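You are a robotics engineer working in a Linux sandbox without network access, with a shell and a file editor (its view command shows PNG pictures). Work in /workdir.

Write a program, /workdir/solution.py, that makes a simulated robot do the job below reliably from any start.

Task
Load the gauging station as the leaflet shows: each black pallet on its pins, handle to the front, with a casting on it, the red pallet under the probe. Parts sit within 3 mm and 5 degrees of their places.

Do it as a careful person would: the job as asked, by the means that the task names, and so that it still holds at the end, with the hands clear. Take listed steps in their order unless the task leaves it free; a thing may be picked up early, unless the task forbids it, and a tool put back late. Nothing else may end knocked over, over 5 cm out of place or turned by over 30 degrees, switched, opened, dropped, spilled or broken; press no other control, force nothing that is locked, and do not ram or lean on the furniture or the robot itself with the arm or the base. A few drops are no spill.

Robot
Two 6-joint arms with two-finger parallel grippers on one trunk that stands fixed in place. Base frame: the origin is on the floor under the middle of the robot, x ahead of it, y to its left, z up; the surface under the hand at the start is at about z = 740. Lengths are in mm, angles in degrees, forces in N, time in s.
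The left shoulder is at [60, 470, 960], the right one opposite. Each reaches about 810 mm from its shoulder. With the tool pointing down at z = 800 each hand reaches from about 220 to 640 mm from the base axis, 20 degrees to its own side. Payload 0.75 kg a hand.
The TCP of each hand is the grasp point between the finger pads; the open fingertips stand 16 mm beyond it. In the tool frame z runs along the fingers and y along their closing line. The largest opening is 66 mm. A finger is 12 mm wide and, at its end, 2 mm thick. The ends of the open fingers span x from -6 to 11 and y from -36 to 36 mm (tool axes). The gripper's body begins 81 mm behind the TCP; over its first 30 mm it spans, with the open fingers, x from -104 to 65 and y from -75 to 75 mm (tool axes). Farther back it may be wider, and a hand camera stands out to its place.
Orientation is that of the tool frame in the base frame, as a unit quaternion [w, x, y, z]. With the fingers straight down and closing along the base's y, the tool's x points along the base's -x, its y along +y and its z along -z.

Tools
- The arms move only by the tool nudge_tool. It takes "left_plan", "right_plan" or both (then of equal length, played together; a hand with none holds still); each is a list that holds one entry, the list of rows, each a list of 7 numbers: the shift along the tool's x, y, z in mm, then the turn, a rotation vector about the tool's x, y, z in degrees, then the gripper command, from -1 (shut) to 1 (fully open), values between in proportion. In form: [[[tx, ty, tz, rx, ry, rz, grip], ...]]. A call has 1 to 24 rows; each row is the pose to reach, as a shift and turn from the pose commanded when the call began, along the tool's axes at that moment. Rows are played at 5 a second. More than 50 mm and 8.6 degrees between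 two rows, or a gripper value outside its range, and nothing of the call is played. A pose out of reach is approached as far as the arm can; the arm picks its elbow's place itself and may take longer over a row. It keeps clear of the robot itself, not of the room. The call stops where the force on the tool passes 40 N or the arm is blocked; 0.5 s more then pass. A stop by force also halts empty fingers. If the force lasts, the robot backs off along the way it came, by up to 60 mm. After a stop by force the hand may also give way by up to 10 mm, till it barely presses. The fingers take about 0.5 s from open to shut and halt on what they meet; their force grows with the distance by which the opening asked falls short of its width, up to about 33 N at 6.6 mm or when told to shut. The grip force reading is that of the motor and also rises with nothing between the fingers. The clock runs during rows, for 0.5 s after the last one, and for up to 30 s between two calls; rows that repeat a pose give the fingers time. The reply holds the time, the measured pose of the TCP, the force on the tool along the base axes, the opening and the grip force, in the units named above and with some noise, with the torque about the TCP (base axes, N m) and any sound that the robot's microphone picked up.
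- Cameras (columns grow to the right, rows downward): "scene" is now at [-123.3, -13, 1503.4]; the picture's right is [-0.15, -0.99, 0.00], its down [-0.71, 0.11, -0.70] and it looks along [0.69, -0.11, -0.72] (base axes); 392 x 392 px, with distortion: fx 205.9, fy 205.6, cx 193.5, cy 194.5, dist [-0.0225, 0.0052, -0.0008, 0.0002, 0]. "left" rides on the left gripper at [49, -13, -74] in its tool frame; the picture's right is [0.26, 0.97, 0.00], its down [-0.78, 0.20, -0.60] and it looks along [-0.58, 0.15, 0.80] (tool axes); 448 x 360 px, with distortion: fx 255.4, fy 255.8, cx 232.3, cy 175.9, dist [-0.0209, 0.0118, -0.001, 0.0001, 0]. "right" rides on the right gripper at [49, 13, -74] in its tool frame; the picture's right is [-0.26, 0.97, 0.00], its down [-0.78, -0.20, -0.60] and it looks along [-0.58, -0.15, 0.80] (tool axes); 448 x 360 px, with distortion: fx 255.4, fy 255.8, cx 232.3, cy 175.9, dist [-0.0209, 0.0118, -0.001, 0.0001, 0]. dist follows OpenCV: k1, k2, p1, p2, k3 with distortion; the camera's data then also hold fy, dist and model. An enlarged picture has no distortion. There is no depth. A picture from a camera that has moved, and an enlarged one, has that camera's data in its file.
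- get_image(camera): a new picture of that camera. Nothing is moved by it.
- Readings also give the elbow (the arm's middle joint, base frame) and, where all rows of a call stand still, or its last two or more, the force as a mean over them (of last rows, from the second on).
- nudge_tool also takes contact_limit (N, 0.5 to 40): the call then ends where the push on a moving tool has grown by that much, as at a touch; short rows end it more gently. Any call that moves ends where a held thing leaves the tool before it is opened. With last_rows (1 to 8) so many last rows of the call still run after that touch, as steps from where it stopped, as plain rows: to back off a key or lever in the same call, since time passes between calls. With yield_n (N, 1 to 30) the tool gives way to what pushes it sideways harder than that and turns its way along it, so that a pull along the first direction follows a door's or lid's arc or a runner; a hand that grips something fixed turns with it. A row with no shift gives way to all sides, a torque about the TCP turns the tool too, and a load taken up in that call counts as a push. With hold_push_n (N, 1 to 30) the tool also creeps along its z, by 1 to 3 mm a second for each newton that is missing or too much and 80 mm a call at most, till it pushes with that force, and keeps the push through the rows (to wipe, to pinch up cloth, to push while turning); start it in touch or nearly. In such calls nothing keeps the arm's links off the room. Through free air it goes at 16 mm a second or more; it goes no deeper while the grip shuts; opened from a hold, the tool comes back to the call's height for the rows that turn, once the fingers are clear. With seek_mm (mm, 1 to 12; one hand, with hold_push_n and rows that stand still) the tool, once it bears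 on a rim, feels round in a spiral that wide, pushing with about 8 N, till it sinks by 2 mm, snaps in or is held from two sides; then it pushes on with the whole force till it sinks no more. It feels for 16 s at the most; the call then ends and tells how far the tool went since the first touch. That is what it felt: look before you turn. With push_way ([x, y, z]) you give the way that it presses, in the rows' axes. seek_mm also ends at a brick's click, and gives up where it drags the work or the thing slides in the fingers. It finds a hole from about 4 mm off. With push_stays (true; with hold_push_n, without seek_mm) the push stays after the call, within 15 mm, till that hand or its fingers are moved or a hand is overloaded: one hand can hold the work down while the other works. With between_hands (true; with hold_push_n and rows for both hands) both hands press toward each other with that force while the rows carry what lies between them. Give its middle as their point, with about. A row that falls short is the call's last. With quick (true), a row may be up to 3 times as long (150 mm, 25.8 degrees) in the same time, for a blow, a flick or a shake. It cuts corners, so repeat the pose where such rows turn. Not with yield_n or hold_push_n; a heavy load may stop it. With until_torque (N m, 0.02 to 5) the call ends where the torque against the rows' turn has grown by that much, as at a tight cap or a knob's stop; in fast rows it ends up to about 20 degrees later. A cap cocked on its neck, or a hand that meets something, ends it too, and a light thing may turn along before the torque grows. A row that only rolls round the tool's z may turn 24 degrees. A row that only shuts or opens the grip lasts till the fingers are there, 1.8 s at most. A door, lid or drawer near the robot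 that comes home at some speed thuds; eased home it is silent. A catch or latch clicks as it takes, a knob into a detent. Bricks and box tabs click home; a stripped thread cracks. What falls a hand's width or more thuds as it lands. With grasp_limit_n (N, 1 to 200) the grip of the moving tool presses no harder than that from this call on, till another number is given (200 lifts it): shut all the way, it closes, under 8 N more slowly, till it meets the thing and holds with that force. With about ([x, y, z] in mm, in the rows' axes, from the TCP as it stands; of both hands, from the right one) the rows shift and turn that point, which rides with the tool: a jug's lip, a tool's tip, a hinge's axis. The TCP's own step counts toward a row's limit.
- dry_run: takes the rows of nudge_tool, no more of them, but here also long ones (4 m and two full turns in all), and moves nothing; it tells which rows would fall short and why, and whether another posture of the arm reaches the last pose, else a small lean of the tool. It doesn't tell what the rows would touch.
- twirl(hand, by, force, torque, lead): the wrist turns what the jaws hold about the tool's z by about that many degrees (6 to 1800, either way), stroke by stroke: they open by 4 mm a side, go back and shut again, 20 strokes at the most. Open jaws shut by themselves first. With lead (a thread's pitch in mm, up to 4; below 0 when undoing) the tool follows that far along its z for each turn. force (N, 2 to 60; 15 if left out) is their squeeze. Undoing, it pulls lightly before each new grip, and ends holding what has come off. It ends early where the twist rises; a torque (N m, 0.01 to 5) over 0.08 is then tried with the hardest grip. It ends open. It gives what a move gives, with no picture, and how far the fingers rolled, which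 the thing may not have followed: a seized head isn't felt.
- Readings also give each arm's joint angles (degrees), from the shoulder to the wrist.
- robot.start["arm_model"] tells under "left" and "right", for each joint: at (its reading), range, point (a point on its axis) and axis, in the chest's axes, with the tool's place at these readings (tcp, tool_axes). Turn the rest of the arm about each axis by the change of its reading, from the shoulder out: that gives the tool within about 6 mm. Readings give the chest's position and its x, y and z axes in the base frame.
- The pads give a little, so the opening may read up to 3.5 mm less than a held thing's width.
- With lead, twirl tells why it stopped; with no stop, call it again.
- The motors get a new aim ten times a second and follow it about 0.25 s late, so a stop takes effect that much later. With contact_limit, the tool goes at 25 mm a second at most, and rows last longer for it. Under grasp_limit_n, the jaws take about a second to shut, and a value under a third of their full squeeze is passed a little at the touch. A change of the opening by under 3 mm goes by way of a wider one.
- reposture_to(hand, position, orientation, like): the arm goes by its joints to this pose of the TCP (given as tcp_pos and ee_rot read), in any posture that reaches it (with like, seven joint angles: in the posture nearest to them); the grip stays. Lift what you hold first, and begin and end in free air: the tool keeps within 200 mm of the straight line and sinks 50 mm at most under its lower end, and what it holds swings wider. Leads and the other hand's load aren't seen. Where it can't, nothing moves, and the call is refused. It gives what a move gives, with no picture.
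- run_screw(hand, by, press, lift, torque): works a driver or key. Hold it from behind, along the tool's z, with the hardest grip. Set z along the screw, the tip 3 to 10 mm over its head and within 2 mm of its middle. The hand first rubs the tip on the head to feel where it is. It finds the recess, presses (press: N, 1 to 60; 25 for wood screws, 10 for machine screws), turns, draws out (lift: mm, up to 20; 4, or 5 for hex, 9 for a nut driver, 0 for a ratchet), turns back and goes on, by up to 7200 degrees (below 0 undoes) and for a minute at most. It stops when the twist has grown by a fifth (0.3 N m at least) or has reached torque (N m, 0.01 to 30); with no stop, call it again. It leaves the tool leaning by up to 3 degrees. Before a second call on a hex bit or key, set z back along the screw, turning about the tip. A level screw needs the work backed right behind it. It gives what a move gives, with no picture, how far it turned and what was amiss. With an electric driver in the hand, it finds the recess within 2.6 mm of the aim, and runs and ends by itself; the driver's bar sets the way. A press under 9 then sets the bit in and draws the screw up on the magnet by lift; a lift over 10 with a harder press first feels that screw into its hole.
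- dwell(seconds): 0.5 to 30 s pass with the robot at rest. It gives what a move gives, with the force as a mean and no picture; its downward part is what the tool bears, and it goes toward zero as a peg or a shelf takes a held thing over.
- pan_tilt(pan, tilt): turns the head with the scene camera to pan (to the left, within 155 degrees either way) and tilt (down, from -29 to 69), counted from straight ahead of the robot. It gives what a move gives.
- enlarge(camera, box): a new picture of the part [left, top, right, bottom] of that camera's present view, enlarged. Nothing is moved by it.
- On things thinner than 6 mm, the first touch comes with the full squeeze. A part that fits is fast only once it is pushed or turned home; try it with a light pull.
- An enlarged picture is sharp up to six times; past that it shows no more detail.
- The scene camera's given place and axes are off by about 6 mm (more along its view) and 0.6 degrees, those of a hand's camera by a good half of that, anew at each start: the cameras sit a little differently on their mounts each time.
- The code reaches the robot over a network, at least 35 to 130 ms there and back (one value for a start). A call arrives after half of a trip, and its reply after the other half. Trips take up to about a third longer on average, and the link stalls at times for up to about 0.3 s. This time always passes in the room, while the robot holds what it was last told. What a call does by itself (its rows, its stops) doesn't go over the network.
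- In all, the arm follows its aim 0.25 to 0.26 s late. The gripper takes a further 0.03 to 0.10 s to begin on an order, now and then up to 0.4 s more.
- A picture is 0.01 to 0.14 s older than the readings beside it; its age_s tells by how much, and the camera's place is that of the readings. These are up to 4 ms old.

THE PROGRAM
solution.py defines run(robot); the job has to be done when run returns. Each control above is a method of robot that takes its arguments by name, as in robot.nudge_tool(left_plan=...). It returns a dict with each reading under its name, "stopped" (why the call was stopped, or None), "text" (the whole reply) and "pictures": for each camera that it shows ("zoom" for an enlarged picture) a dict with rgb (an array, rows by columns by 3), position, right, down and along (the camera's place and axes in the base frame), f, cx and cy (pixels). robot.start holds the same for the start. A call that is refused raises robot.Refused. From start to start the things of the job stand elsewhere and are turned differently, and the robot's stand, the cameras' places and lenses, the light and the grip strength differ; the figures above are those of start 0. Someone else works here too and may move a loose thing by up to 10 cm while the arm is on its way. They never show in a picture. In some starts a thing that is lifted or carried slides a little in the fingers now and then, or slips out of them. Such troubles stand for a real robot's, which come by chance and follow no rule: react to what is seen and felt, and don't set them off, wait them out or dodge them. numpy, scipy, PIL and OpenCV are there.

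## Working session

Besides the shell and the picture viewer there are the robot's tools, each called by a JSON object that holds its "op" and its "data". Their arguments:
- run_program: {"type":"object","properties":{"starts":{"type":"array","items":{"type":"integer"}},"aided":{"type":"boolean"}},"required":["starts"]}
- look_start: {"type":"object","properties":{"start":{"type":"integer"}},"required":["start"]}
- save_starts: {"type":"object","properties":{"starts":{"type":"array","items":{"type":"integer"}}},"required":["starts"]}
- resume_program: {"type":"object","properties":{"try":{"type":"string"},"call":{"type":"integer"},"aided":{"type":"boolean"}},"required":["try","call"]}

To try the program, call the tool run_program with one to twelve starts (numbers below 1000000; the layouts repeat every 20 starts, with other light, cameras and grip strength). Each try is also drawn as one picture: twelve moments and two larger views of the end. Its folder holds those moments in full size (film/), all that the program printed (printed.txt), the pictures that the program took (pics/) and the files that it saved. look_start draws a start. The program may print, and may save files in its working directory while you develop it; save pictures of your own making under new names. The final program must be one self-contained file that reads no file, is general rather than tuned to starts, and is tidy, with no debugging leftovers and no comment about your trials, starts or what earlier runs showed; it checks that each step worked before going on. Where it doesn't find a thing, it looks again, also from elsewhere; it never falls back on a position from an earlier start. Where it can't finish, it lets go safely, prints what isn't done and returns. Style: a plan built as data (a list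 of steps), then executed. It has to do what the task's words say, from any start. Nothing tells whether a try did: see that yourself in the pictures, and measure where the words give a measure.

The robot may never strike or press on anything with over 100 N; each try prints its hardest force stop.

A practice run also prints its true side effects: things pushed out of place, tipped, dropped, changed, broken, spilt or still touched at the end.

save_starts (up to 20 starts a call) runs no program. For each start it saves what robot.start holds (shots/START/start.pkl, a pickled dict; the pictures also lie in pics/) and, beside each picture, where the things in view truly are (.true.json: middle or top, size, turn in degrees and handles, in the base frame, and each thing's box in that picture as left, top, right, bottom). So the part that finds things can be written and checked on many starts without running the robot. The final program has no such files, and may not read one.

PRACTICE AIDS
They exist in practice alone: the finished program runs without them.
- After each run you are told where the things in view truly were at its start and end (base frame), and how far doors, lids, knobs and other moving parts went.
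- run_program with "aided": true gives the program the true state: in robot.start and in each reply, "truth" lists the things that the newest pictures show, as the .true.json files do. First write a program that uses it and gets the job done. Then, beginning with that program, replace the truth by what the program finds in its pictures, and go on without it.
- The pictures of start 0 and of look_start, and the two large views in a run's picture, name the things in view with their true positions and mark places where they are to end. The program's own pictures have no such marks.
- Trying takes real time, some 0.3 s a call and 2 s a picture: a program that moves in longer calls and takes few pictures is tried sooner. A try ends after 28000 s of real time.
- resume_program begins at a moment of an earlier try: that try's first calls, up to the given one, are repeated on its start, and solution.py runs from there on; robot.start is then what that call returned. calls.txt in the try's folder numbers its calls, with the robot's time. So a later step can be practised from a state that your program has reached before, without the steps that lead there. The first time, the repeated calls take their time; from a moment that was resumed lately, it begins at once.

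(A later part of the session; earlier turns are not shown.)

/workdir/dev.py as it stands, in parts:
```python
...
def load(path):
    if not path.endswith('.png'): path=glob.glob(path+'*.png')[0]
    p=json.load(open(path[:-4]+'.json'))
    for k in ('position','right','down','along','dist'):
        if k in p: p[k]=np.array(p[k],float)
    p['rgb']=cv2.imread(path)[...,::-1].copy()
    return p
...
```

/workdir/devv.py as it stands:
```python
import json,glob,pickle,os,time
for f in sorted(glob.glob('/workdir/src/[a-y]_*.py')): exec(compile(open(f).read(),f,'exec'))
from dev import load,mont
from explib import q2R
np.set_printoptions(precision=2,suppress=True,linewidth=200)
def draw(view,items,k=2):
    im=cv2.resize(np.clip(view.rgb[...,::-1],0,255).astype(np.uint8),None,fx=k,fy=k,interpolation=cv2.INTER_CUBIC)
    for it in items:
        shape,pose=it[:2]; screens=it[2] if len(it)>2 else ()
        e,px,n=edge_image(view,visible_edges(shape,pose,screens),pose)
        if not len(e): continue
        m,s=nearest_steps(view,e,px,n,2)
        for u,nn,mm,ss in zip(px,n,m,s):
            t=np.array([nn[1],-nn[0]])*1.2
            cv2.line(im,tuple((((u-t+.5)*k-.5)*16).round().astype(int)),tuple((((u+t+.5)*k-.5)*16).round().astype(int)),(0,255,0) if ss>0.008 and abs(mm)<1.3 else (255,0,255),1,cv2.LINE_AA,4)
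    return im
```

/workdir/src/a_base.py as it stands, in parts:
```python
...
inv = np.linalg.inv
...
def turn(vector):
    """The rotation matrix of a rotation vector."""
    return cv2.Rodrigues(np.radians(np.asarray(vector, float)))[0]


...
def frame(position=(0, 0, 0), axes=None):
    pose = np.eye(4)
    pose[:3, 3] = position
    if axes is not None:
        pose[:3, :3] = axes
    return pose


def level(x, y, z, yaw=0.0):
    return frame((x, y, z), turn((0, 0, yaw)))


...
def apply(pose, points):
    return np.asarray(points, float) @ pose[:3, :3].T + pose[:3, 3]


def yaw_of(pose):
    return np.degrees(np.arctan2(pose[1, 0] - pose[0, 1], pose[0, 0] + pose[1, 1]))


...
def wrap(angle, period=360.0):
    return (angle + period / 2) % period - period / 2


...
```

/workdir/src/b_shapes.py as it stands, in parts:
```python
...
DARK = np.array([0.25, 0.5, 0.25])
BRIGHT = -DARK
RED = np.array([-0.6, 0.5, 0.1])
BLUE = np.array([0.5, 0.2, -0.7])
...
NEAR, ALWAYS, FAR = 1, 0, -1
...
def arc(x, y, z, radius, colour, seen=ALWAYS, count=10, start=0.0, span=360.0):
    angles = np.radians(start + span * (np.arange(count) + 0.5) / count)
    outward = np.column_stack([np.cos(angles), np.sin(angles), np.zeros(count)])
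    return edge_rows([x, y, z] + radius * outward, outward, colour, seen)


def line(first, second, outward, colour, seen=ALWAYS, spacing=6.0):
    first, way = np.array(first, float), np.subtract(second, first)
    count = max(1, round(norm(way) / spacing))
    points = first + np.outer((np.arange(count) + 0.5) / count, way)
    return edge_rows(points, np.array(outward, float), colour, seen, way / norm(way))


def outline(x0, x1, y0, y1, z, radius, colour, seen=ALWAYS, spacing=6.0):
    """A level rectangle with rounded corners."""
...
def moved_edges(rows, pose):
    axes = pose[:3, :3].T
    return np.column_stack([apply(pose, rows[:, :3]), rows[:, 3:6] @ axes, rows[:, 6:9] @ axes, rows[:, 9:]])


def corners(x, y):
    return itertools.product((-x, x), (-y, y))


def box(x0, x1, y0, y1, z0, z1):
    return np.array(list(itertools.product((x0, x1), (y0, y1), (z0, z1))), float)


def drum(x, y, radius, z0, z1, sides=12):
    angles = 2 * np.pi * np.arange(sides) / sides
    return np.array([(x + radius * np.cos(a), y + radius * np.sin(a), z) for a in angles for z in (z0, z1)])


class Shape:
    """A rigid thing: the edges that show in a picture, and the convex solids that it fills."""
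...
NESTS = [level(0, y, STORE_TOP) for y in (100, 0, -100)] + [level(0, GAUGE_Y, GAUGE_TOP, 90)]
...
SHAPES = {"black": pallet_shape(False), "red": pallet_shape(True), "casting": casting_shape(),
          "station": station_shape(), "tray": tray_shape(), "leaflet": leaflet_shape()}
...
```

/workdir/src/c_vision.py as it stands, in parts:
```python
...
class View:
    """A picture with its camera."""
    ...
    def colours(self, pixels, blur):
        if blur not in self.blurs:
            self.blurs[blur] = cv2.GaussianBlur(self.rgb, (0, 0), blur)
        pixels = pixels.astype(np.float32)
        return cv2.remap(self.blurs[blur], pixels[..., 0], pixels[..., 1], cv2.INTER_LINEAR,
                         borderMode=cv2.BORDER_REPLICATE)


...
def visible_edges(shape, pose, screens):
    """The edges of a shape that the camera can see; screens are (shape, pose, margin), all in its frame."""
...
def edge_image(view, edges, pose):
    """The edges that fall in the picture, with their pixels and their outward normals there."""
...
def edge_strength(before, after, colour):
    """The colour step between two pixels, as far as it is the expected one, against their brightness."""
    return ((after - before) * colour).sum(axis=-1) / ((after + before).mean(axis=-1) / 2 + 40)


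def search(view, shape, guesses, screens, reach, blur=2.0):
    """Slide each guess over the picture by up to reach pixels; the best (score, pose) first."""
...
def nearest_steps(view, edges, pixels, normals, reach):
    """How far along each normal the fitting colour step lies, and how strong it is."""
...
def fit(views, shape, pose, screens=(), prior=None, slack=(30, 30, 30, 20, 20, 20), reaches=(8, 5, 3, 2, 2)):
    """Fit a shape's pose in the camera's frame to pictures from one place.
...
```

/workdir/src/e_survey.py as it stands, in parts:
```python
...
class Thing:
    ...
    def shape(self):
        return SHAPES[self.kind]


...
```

View /workdir/view/m.png

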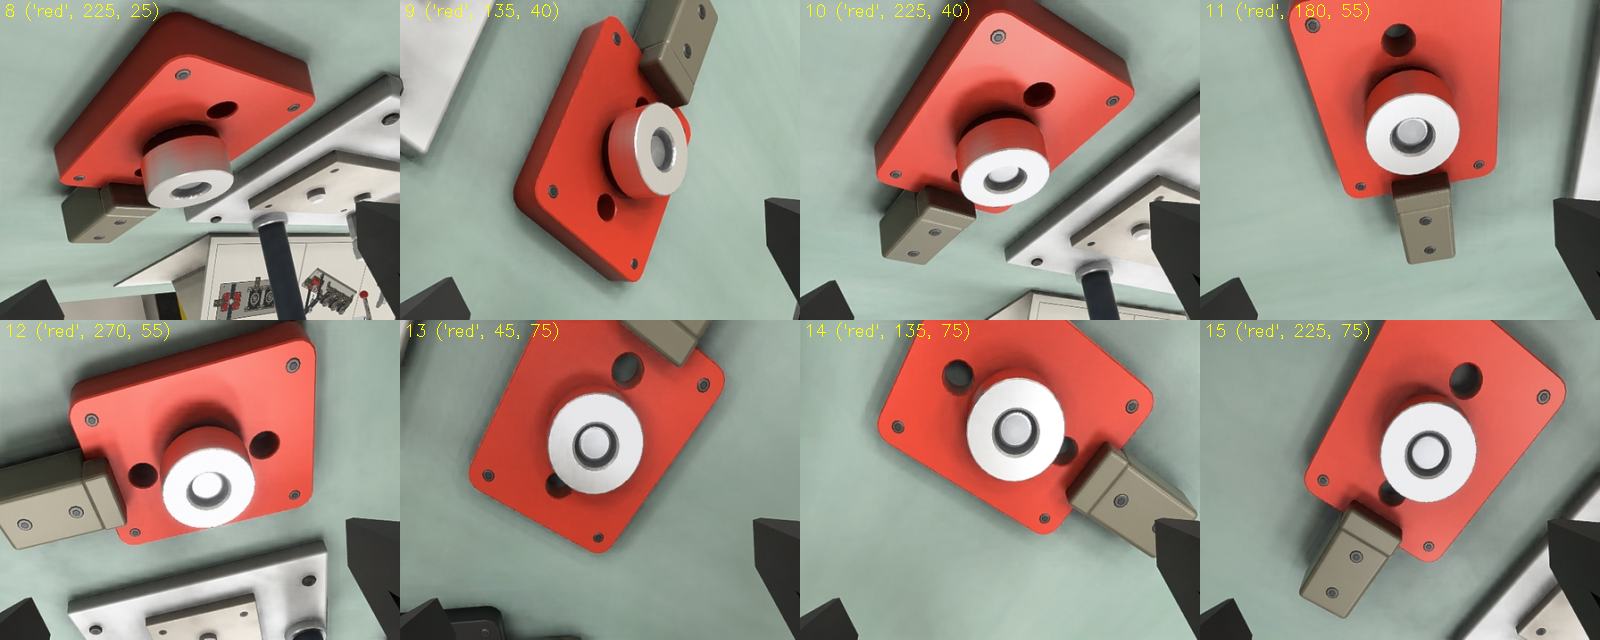

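View /workdir/view/m2.png

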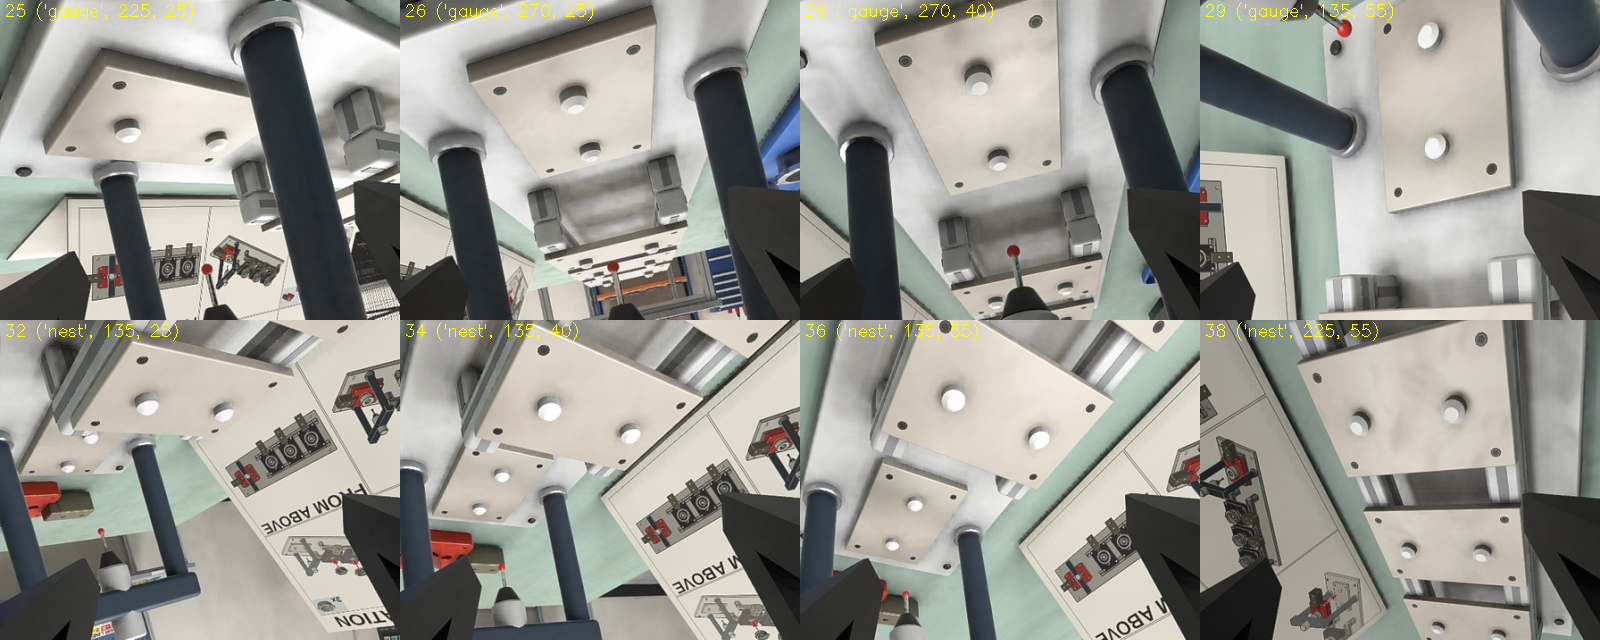

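```bash
cd /workdir; cat > ba.py <<'E'
from devv import *
S=pickle.load(open('runs/020_start0/sh.pkl','rb'))
def mk(groups,base):
    sh=Shape.__new__(Shape); sh.__dict__.update(base.__dict__)
    sh.edges=np.vstack([np.column_stack([g,np.full(len(g),i)]) for i,g in enumerate(groups.values())]); return sh
def start(i,kind,W,slack=(30,30,30,8,8,8)):
    v=View(S[i][1]); e=inv(v.pose)@W
    scr=[]
    g=[frame(e[:3,3]*k,e[:3,:3]@turn((0,0,y))) for k in(.95,1,1.05) for y in(-5,0,5)]
    st=search(v,SHAPES[kind],g,scr,70,2.5)[:3]
    f=max((fit([v],SHAPES[kind],p,scr,slack=slack,reaches=(10,8,5,3,2,2)) for _,p in st),key=lambda f:f.share*f.count)
    return v,f.pose
def adjust(groups,base,VP,anch,iters=7,sig=1.5):
    sh=mk(groups,base); e0=sh.edges.copy(); G=len(groups); off=np.zeros((G,2)); poses=[p for v,p in VP]; n=len(VP)
    prior=np.full((G,2),sig)
    for k,(a,b) in anch.items(): prior[list(groups).index(k)]=(a,b)
    for it in range(iters):
        reach=[6,5,4,3,2.5,2,2,2,2][it]; H=np.zeros((6*n+2*G,)*2); g=np.zeros(len(H)); st=[]
        gi=e0[:,13].astype(int); hor=e0[:,6:9]*[1,1,0]
        sh.edges=e0.copy(); sh.edges[:,:3]+=hor*off[gi,:1]; sh.edges[:,2]+=off[gi,1]
        for j,(v,_) in enumerate(VP):
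            P=poses[j]; e,px,nn=edge_image(v,visible_edges(sh,P,[]),P); m,s=nearest_steps(v,e,px,nn,reach)
            pts=apply(P,e[:,:3]); push=nn*v.f/pts[:,2:]; push=np.column_stack([push,-(push*pts[:,:2]).sum(1)/pts[:,2]])@P[:3,:3]
            J=np.zeros((len(e),len(H))); J[:,6*j:6*j+6]=np.hstack([push,np.radians(np.cross(e[:,:3],push))]); k=e[:,13].astype(int)
            J[np.arange(len(e)),6*n+2*k]=(push*e[:,6:9]*[1,1,0]).sum(1); J[np.arange(len(e)),6*n+2*k+1]=push[:,2]
            w=np.clip((s-.005)/.03,0,1)/(1+(m/(reach*.5))**2)**2/.5**2
            H+=J.T@(J*w[:,None]); g+=J.T@(w*m); st.append(np.column_stack([k,m,s]))
        H[np.arange(6*n),np.arange(6*n)]+=1/400; d=np.arange(6*n,len(H)); H[d,d]+=1/prior.ravel()**2; g[d]-=off.ravel()/prior.ravel()**2
        x=np.linalg.solve(H,g); off+=x[6*n:].reshape(G,2); poses=[P@frame(x[6*j:6*j+3],turn(x[6*j+3:6*j+6])) for j,P in enumerate(poses)]
    st=np.vstack(st); sd=np.sqrt(np.diag(inv(H))[6*n:]).reshape(G,2)
    for i,k in enumerate(groups):
        r=st[st[:,0]==i]
        if len(r): ok=(r[:,2]>.008)&(abs(r[:,1])<1.3); print(f'{k:12s} dr {off[i,0]:5.2f} dz {off[i,1]:5.2f} sd {sd[i]} n {len(r):4d} found {ok.mean():.2f} rms {np.sqrt(np.mean(r[ok,1]**2)):.2f} str {np.median(r[:,2]):.3f}')
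    return sh,poses
def show(sh,VP,poses,idx,cols=3,k=1.3,name='view/m.png'):
    ims=[draw(VP[i][0],[(sh,poses[i])],k) for i in idx]; h=max(i.shape[0] for i in ims); w=max(i.shape[1] for i in ims)
    ims=[cv2.copyMakeBorder(i,0,h-i.shape[0],0,w-i.shape[1],0) for i in ims]
    cv2.imwrite(name,np.vstack([np.hstack(ims[i:i+cols]) for i in range(0,len(ims),cols)]))
E
cat > a_tmp.py <<'E'
from ba import *
def pal(red):
    body=RED if red else DARK; V=np.vstack
    g={'topfar':outline(-50,50,-40,40,15.8,8,body,FAR),'bottom':outline(-50,50,-40,40,.2,8,DARK,NEAR),'topnear':outline(-50,50,-40,40,15.6,8,BRIGHT,NEAR),
    'holes':V([arc(x,0,16,6.8,-RED if red else DARK,count=14) for x in(-28,28)]),'screws':V([arc(x,y,16.3,2.6,-RED if red else BRIGHT,count=6) for x,y in corners(41,31)]),
    'hscrews':V([arc(x,0,30.3,2.8,DARK,count=6) for x in(-60,-85)])}
    for nm,z,c,s in (('near',29.5,BRIGHT,NEAR),('far',29.7,DARK,FAR),('foot',6.3,DARK,NEAR)):
        g['hside'+nm]=V([line((-94,y*14.5,z),(-56 if nm!='near' else -50,y*14.5,z),(0,y,0),c,s,4) for y in(-1,1)])
        g['hend'+nm]=line((-97.6,-11,z),(-97.6,11,z),(-1,0,0),c,s,4)
    g['necknear']=line((-40,-11,29),(-40,11,29),(1,0,0),BRIGHT,NEAR,3); g['neckfar']=line((-40,-11,29),(-40,11,29),(1,0,0),-RED if red else BRIGHT,FAR,3)
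    g['neckfoot']=line((-40,-11,16),(-40,11,16),(1,0,0),-RED if red else BRIGHT,NEAR,3)
    if red: g.update(ringfar=arc(0,0,37.8,19.8,-RED,FAR,24),ringnear=arc(0,0,38,19.6,BRIGHT,NEAR,24),ringin=arc(0,0,38,9,DARK,count=16),spig=arc(0,0,34,6.5,BRIGHT,count=14))
    else: g.update(spignear=arc(0,0,32,8,BRIGHT,NEAR,20),spigfar=arc(0,0,33.5,7,BRIGHT,FAR,20),spigtop=arc(0,0,34,6,BRIGHT,NEAR,20),bossnear=arc(0,0,21,17.3,BRIGHT,NEAR,24),bossfar=arc(0,0,21,17.3,BRIGHT,FAR,24),bossfoot=arc(0,0,16,17.5,DARK,NEAR,24))
    return g
for red,idx,W in((0,range(8),level(376,-473,740,124)@level(24,0,0)),(1,range(8,17),level(560,-468,740,178)@level(24,0,0))):
    kind=['black','red'][red]; VP=[start(i,kind,W) for i in idx]
    sh,poses=adjust(pal(red),SHAPES[kind],VP,{'topfar':(.05,.05),'bottom':(.1,.1),'screws':(1,.2)}); print()
    if not red: show(sh,VP,poses,[0,1,2,4,6,7])
E
python3 a_tmp.py
```

```text
topfar       dr -0.04 dz -0.05 sd [0.03 0.05] n  261 found 0.98 rms 0.20 str 0.244
bottom       dr -0.12 dz  0.19 sd [0.06 0.08] n   52 found 1.00 rms 0.17 str 0.197
holes        dr  0.01 dz  0.12 sd [0.02 0.07] n  219 found 0.79 rms 0.48 str 0.221
screws       dr -0.23 dz  0.08 sd [0.02 0.07] n  176 found 0.92 rms 0.47 str 0.124
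hscrews      dr  0.60 dz -0.19 sd [0.03 0.08] n   83 found 0.98 rms 0.25 str 0.171
hsidenear    dr -0.44 dz -0.41 sd [0.12 0.15] n   58 found 0.91 rms 0.59 str 0.098
hsidefar     dr -0.09 dz -1.04 sd [0.28 0.89] n   20 found 0.95 rms 0.23 str 0.106
hendfar      dr -0.63 dz -0.22 sd [0.14 0.18] n   23 found 1.00 rms 0.07 str 0.127
hsidefoot    dr  0.20 dz  0.29 sd [0.18 0.28] n   48 found 0.48 rms 0.49 str 0.012
necknear     dr -0.91 dz -0.61 sd [0.09 0.13] n   28 found 0.86 rms 0.66 str 0.163
neckfar      dr -0.12 dz -0.10 sd [0.13 0.33] n   21 found 1.00 rms 0.16 str 0.239
neckfoot     dr  0.00 dz  0.00 sd [1.5 1.5] n   28 found 0.00 rms nan str 0.000
spignear     dr  0.54 dz  0.00 sd [0.06 0.1 ] n   64 found 1.00 rms 0.30 str 0.258
spigfar      dr -0.41 dz  0.69 sd [0.05 0.09] n   84 found 0.93 rms 0.49 str 0.201
spigtop      dr  0.63 dz -0.54 sd [0.06 0.12] n   65 found 0.91 rms 0.47 str 0.127
bossnear     dr  0.19 dz  0.38 sd [0.06 0.1 ] n   69 found 1.00 rms 0.54 str 0.320
bossfar      dr -0.07 dz  0.91 sd [0.05 0.12] n   98 found 0.77 rms 0.53 str 0.117
bossfoot     dr  0.27 dz  0.39 sd [0.05 0.1 ] n   68 found 1.00 rms 0.32 str 0.168

topfar       dr -0.08 dz -0.04 sd [0.02 0.05] n  280 found 0.99 rms 0.19 str 0.149
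bottom       dr -0.20 dz  0.18 sd [0.06 0.09] n   90 found 0.98 rms 0.14 str 0.164
topnear      dr -0.66 dz  0.34 sd [0.08 0.13] n   98 found 0.81 rms 0.11 str 0.135
holes        dr -0.44 dz -0.28 sd [0.02 0.07] n  197 found 0.98 rms 0.37 str 0.124
screws       dr  0.02 dz -0.04 sd [0.02 0.07] n  178 found 1.00 rms 0.21 str 0.151
hscrews      dr  0.62 dz -0.07 sd [0.03 0.08] n   96 found 0.92 rms 0.22 str 0.165
hsidefar     dr  0.33 dz -2.12 sd [0.09 0.43] n   49 found 0.96 rms 0.20 str 0.104
hendfar      dr -0.51 dz -0.29 sd [0.18 0.16] n   34 found 0.82 rms 0.17 str 0.121
hsidefoot    dr  0.41 dz  0.28 sd [0.14 0.22] n   42 found 0.62 rms 0.64 str 0.016
necknear     dr -0.74 dz  0.47 sd [0.1  0.12] n   49 found 0.82 rms 0.27 str 0.202
neckfar      dr -0.04 dz -0.15 sd [0.05 1.48] n   14 found 1.00 rms 0.12 str 0.092
neckfoot     dr -0.20 dz  1.29 sd [0.08 0.13] n   48 found 0.88 rms 0.40 str 0.066
ringfar      dr  0.14 dz  0.05 sd [0.03 0.1 ] n  127 found 0.76 rms 0.27 str 0.086
ringnear     dr -0.02 dz -0.63 sd [0.05 0.1 ] n   73 found 0.96 rms 0.47 str 0.219
ringin       dr  0.70 dz  0.19 sd [0.02 0.08] n  144 found 0.94 rms 0.22 str 0.172
numpy/_core/fromnumeric.py:3860: RuntimeWarning: Mean of empty slice.
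  return _methods._mean(a, axis=axis, dtype=dtype,
numpy/_core/_methods.py:144: RuntimeWarning: invalid value encountered in scalar divide
  ret = ret.dtype.type(ret / rcount)
```

View /workdir/view/m.png

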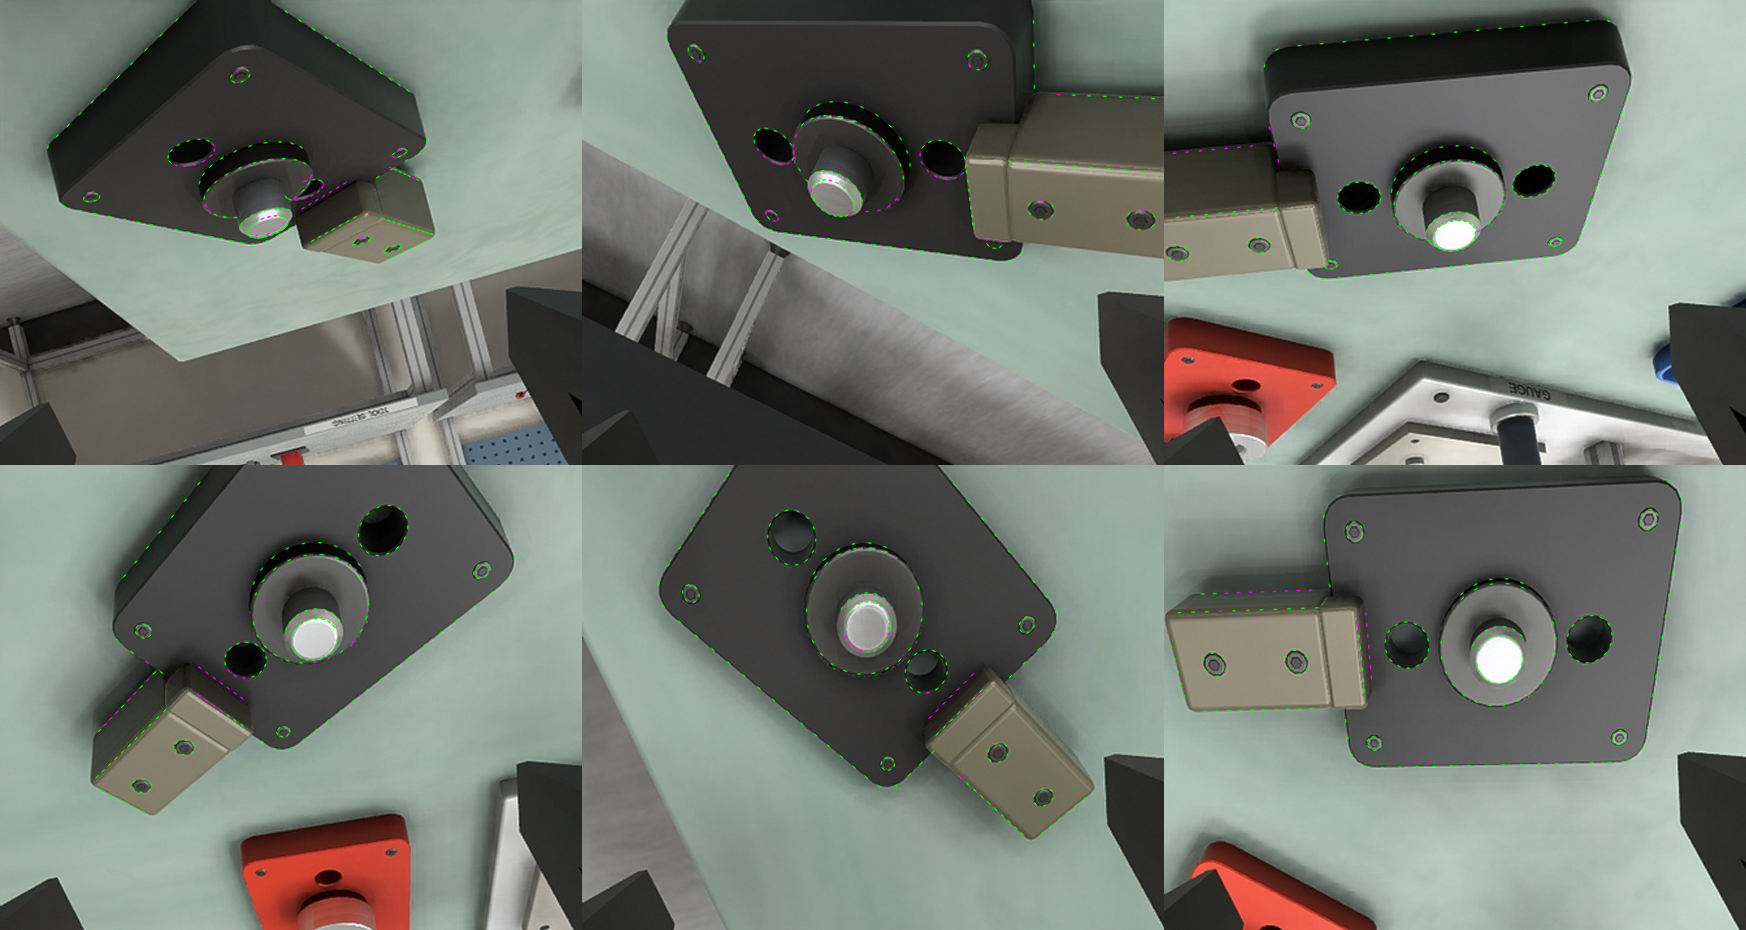

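```bash
cd /workdir; cat > a_tmp.py <<'E'
from ba import *
V=np.vstack
def lugs(r,rad,z,span,n): return V([moved_edges(arc(r,0,z,rad,BRIGHT,ALWAYS,n,-span/2,span),level(0,0,0,a)) for a in range(0,360,60)])
g=dict(outnear=arc(0,0,20,25,BRIGHT,NEAR,36),outfar=arc(0,0,20,25,BRIGHT,FAR,36),innear=arc(0,0,20,19.3,DARK,NEAR,30),infar=arc(0,0,20,19.3,DARK,FAR,30),
 hubnear=arc(0,0,12,13.5,BRIGHT,NEAR,24),hubfar=arc(0,0,12,13.5,BRIGHT,FAR,24),borenear=arc(0,0,12,9.2,DARK,NEAR,20),borefar=arc(0,0,12,9.2,DARK,FAR,20),lugs=lugs(25.4,2.8,18.5,170,4),foot=arc(0,0,0,24,BLUE*-1,NEAR,30))
VP=[]
for i in range(17,25):
    v,p=start(i,'casting',level(383,-214,744,0),(30,30,30,8,8,1))
    sh=mk({'l':g['lugs']},SHAPES['casting'])
    sc=[]
    for a in range(0,60,2):
        P=p@level(0,0,0,a); e,px,n=edge_image(v,visible_edges(sh,P,[]),P); sc.append(np.tanh(edge_strength(v.colours(px-2*n,2),v.colours(px+2*n,2),e[:,9:12])/.12).mean())
    a=2*np.argmax(sc); P=p@level(0,0,0,a); print(i,round(max(sc),2),round(np.median(sc),2),round(wrap(yaw_of(v.pose@P),60),1),end='; '); VP.append((v,P))
print()
base=Shape(solids=[apply(level(0, 0, 0, yaw), box(20.2, 24, -5, 5, 0, 19.5)) for yaw in range(0, 360, 24)]+[drum(0,0,23,0,3)])
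sh,poses=adjust(g,base,VP,{'outfar':(.02,.02)})
show(sh,VP,poses,[0,2,3,4,5,7],k=1.1)
P=lambda rows:V([moved_edges(rows,n) for n in NESTS[:3]]); Q=lambda rows:moved_edges(rows,NESTS[3])
scr=V([arc(x,y,.2,2.7,DARK,count=8) for x,y in corners(45,27)]); 
g=dict(screws=P(scr),gscrews=Q(scr),pinnear=P(V([arc(x,0,4.5,6,BRIGHT,NEAR,12) for x in(-28,28)])),pinfoot=P(V([arc(x,0,0,6,DARK,NEAR,12) for x in(-28,28)])),pinfar=P(V([arc(x,0,7,3.5,BRIGHT,FAR,12) for x in(-28,28)])),
 platenear=P(outline(-54,54,-36,36,-.3,2,BRIGHT,NEAR,12)),platefar=P(outline(-54,54,-36,36,-.3,2,BRIGHT,FAR,12)),gnear=Q(outline(-54,54,-36,36,-.3,2,BRIGHT,NEAR,12)),gfoot=Q(outline(-54,54,-36,36,-8,2,DARK,NEAR,12)),
 bscrews=V([arc(x,y,13.5,4.2,DARK,count=8) for x in(-70,70) for y in(-300,140)]),basefar=outline(-80,80,-320,164,11.6,2,RED*[1,1,-1],FAR,15),basenear=outline(-80,80,-320,164,11.6,2,BRIGHT,NEAR,15),basefoot=outline(-80,80,-320,164,0.2,2,RED*[1,1,-1],NEAR,15),
 post=V([arc(x,-245,19,11,DARK,NEAR,16) for x in(-64,64)]))
VP=[start(i,'station',level(556,-65,740)) for i in range(25,41)]
sh,poses=adjust(g,SHAPES['station'],VP,{'screws':(1,.05)})
show(sh,VP,poses,[0,3,4,8,11,13],k=1.1,name='view/m2.png')
E
python3 a_tmp.py 2>/dev/null
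```

```text
17 0.51 0.41 12.1; 18 0.58 0.44 11.1; 19 0.6 0.13 -9.8; 20 0.65 0.3 -12.2; 21 0.69 0.23 -11.1; 22 0.82 -0.13 -9.1; 23 0.85 -0.14 -11.0; 24 0.94 -0.11 -10.7; 
outnear      dr -0.03 dz  0.00 sd [0.04 0.13] n   80 found 0.88 rms 0.48 str 0.165
outfar       dr  0.03 dz  0.00 sd [0.02 0.02] n  181 found 0.94 rms 0.31 str 0.207
innear       dr  0.63 dz  0.57 sd [0.04 0.12] n   74 found 0.92 rms 0.35 str 0.325
infar        dr  0.51 dz -0.07 sd [0.02 0.05] n  146 found 1.00 rms 0.14 str 0.285
hubnear      dr -0.20 dz -1.26 sd [0.04 0.13] n   59 found 0.81 rms 0.14 str 0.311
hubfar       dr -0.25 dz -1.46 sd [0.02 0.06] n  109 found 0.99 rms 0.17 str 0.352
borenear     dr -0.16 dz -1.30 sd [0.04 0.1 ] n   58 found 0.91 rms 0.28 str 0.280
borefar      dr -0.17 dz -1.47 sd [0.02 0.07] n   89 found 0.87 rms 0.14 str 0.185
lugs         dr -0.29 dz  0.81 sd [0.02 0.06] n  191 found 0.59 rms 0.66 str 0.178
foot         dr  0.32 dz  0.04 sd [0.11 0.25] n   60 found 0.33 rms 0.71 str 0.007
screws       dr -0.11 dz -0.01 sd [0.01 0.05] n  551 found 0.87 rms 0.28 str 0.259
gscrews      dr -0.10 dz  0.05 sd [0.02 0.08] n  353 found 0.90 rms 0.41 str 0.267
pinnear      dr -0.20 dz -0.01 sd [0.05 0.08] n  186 found 0.89 rms 0.21 str 0.227
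pinfoot      dr -0.09 dz  0.13 sd [0.05 0.08] n  185 found 0.90 rms 0.31 str 0.193
pinfar       dr  0.15 dz  0.11 sd [0.05 0.08] n  209 found 0.75 rms 0.31 str 0.058
platenear    dr -0.46 dz -0.30 sd [0.06 0.08] n  171 found 0.78 rms 0.49 str 0.198
platefar     dr -0.43 dz  0.59 sd [0.04 0.08] n  327 found 0.79 rms 0.60 str 0.080
gnear        dr  0.66 dz  0.76 sd [0.08 0.15] n  131 found 0.88 rms 0.57 str 0.181
gfoot        dr  1.21 dz  1.73 sd [0.08 0.16] n  129 found 0.85 rms 0.48 str 0.089
bscrews      dr  0.30 dz  0.26 sd [0.04 0.11] n  119 found 0.82 rms 0.56 str 0.293
basefar      dr  1.55 dz -0.38 sd [0.07 0.13] n  229 found 0.85 rms 0.39 str 0.030
basenear     dr -0.27 dz  0.83 sd [0.13 0.37] n   43 found 0.60 rms 0.48 str 0.096
basefoot     dr -0.26 dz  2.03 sd [0.18 0.58] n   35 found 0.63 rms 0.51 str 0.015
post         dr  1.20 dz  1.43 sd [0.09 0.13] n  164 found 0.68 rms 0.65 str 0.173
```

View /workdir/view/m.png

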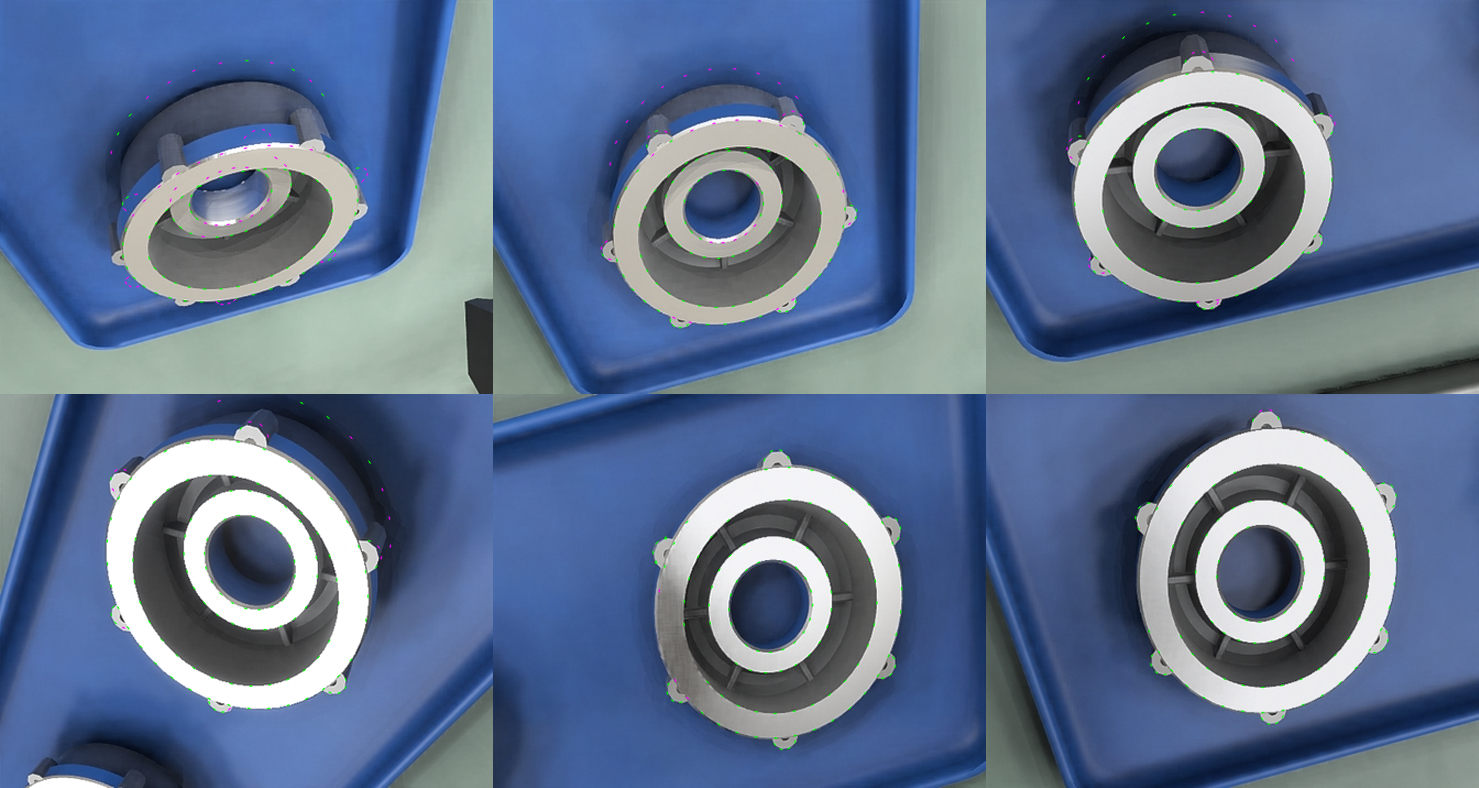

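View /workdir/view/m2.png

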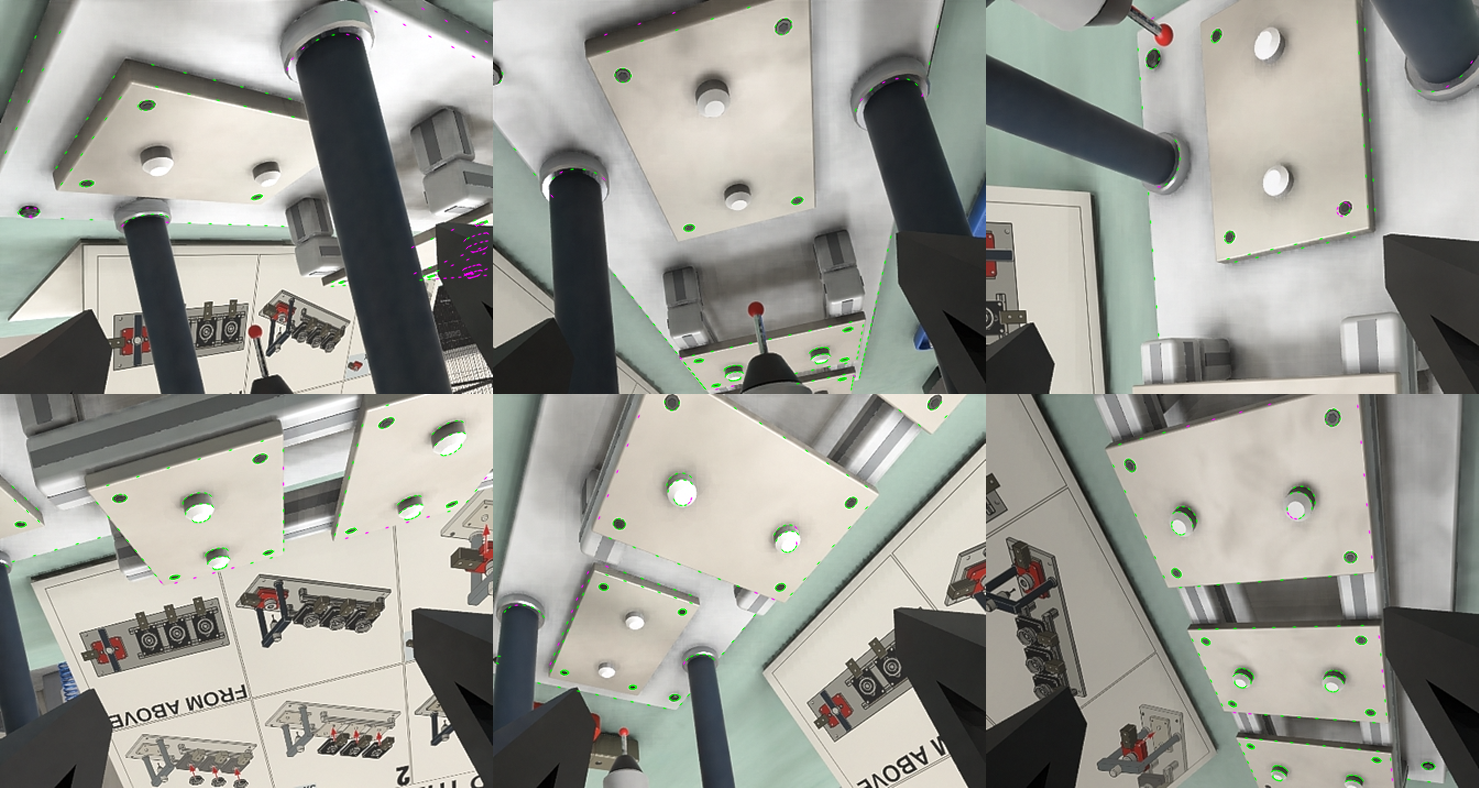

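```bash
cd /workdir; cat > a_tmp.py <<'E'
from ba import *
import ba
V=np.vstack
P=lambda rows:V([moved_edges(rows,n) for n in NESTS[:3]]); Q=lambda rows:moved_edges(rows,NESTS[3])
scr=V([arc(x,y,.2,2.6,DARK,count=8) for x,y in corners(45,27)]); G=RED*[1,1,-1]
pn=V([arc(x,0,4.5,5.8,BRIGHT,NEAR,12) for x in(-28,28)]); pf=V([arc(x,0,0.1,5.9,DARK,NEAR,12) for x in(-28,28)])
g=dict(screws=P(scr),gscrews=Q(scr),pinnear=P(pn),pinfoot=P(pf),gpinnear=Q(pn),gpinfoot=Q(pf))
for nm,T in(('p',P),('g',Q)):
  for s,sn in((NEAR,'near'),(FAR,'far')):
    g[nm+'long'+sn]=T(V([line((-51,y*36,0),(51,y*36,0),(0,y,0),BRIGHT,s,10) for y in(-1,1)])); g[nm+'short'+sn]=T(V([line((x*54,-33,0),(x*54,33,0),(x,0,0),BRIGHT,s,10) for x in(-1,1)]))
for s,sn,c in((NEAR,'near',BRIGHT),(FAR,'far',G)):
    g['bside'+sn]=V([line((x*81,-310,12),(x*81,155,12),(x,0,0),c,s,12) for x in(-1,1)]); g['bright'+sn]=line((-72,-321,12),(72,-321,12),(0,-1,0),c,s,12); g['bleft'+sn]=line((-72,164,12),(72,164,12),(0,1,0),c,s,12)
g.update(bscrews=V([arc(x,y,13.7,4.4,DARK,count=8) for x in(-70,70) for y in(-300,140)]),post=V([arc(x,-245,20,12,DARK,NEAR,16) for x in(-64,64)]))
base=Shape(solids=[h.points for h in SHAPES['station'].hulls if h.points[:,2].max()>56 or h.points[:,2].min()>0]+[box(-76,76,-316,160,0,10)])
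VP=[start(i,'station',level(556,-65,740)) for i in range(25,41)]
sh=mk(g,base); VP2=[]
for v,p in VP:
    c=[fit([v],sh,p@level(0,-245,20)@frame(d,turn(r))@level(0,245,-20),reaches=(12,8,5,3,2,2)) for d,r in [((0,0,0),(0,0,0))]+[(np.random.randn(3)*2,np.random.randn(3)*2) for _ in range(14)]]
    f=max(c,key=lambda f:f.count); print(round(f.share,2),end=' ')
    if f.share>.6: VP2.append((v,f.pose))
print()
sh,poses=adjust(g,base,VP2,{'screws':(1,.05)},iters=9)
show(sh,VP2,poses,[0,3,4],k=1.1,name='view/m2.png')
E
python3 a_tmp.py 2>/dev/null
```

```text
0.61 0.76 0.85 0.86 0.81 0.76 0.75 0.83 0.85 0.84 0.93 0.87 0.89 0.96 0.87 0.81 
screws       dr -0.00 dz  0.00 sd [0.01 0.05] n  566 found 0.90 rms 0.25 str 0.256
gscrews      dr  0.00 dz -0.08 sd [0.02 0.07] n  352 found 0.98 rms 0.23 str 0.278
pinnear      dr -0.04 dz -0.07 sd [0.05 0.07] n  184 found 0.92 rms 0.19 str 0.230
pinfoot      dr -0.02 dz  0.01 sd [0.05 0.08] n  190 found 0.93 rms 0.26 str 0.203
gpinnear     dr  0.02 dz -0.05 sd [0.06 0.1 ] n  132 found 1.00 rms 0.19 str 0.219
gpinfoot     dr  0.04 dz -0.02 sd [0.06 0.1 ] n  127 found 0.86 rms 0.20 str 0.148
plongnear    dr -0.60 dz -0.61 sd [0.05 0.08] n  139 found 0.96 rms 0.25 str 0.221
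pshortnear   dr  0.38 dz -0.50 sd [0.07 0.11] n   49 found 1.00 rms 0.11 str 0.171
plongfar     dr -0.44 dz -0.01 sd [0.04 0.09] n  195 found 0.87 rms 0.44 str 0.116
pshortfar    dr  0.35 dz  0.08 sd [0.08 0.11] n  180 found 0.87 rms 0.29 str 0.071
glongnear    dr -0.35 dz -0.12 sd [0.09 0.16] n   61 found 1.00 rms 0.17 str 0.195
gshortnear   dr  0.67 dz -0.18 sd [0.07 0.12] n   91 found 1.00 rms 0.38 str 0.175
glongfar     dr -0.72 dz -0.21 sd [0.05 0.15] n  158 found 0.76 rms 0.29 str 0.032
gshortfar    dr  0.19 dz  0.06 sd [0.19 0.16] n   62 found 0.66 rms 0.22 str 0.029
bsidenear    dr  0.66 dz -0.10 sd [0.21 0.39] n   10 found 1.00 rms 0.43 str 0.107
brightnear   dr -1.24 dz  0.18 sd [0.09 0.18] n   33 found 0.91 rms 0.20 str 0.138
bsidefar     dr  0.60 dz -0.73 sd [0.06 0.12] n  244 found 0.94 rms 0.35 str 0.031
brightfar    dr -1.94 dz -0.15 sd [0.43 0.32] n   31 found 0.97 rms 0.16 str 0.030
bleftfar     dr -0.06 dz -0.08 sd [1.25 0.89] n    2 found 1.00 rms 0.02 str 0.033
bscrews      dr  0.07 dz -0.13 sd [0.03 0.1 ] n  110 found 0.89 rms 0.45 str 0.299
post         dr  0.78 dz  0.69 sd [0.08 0.11] n  162 found 0.71 rms 0.69 str 0.172
```

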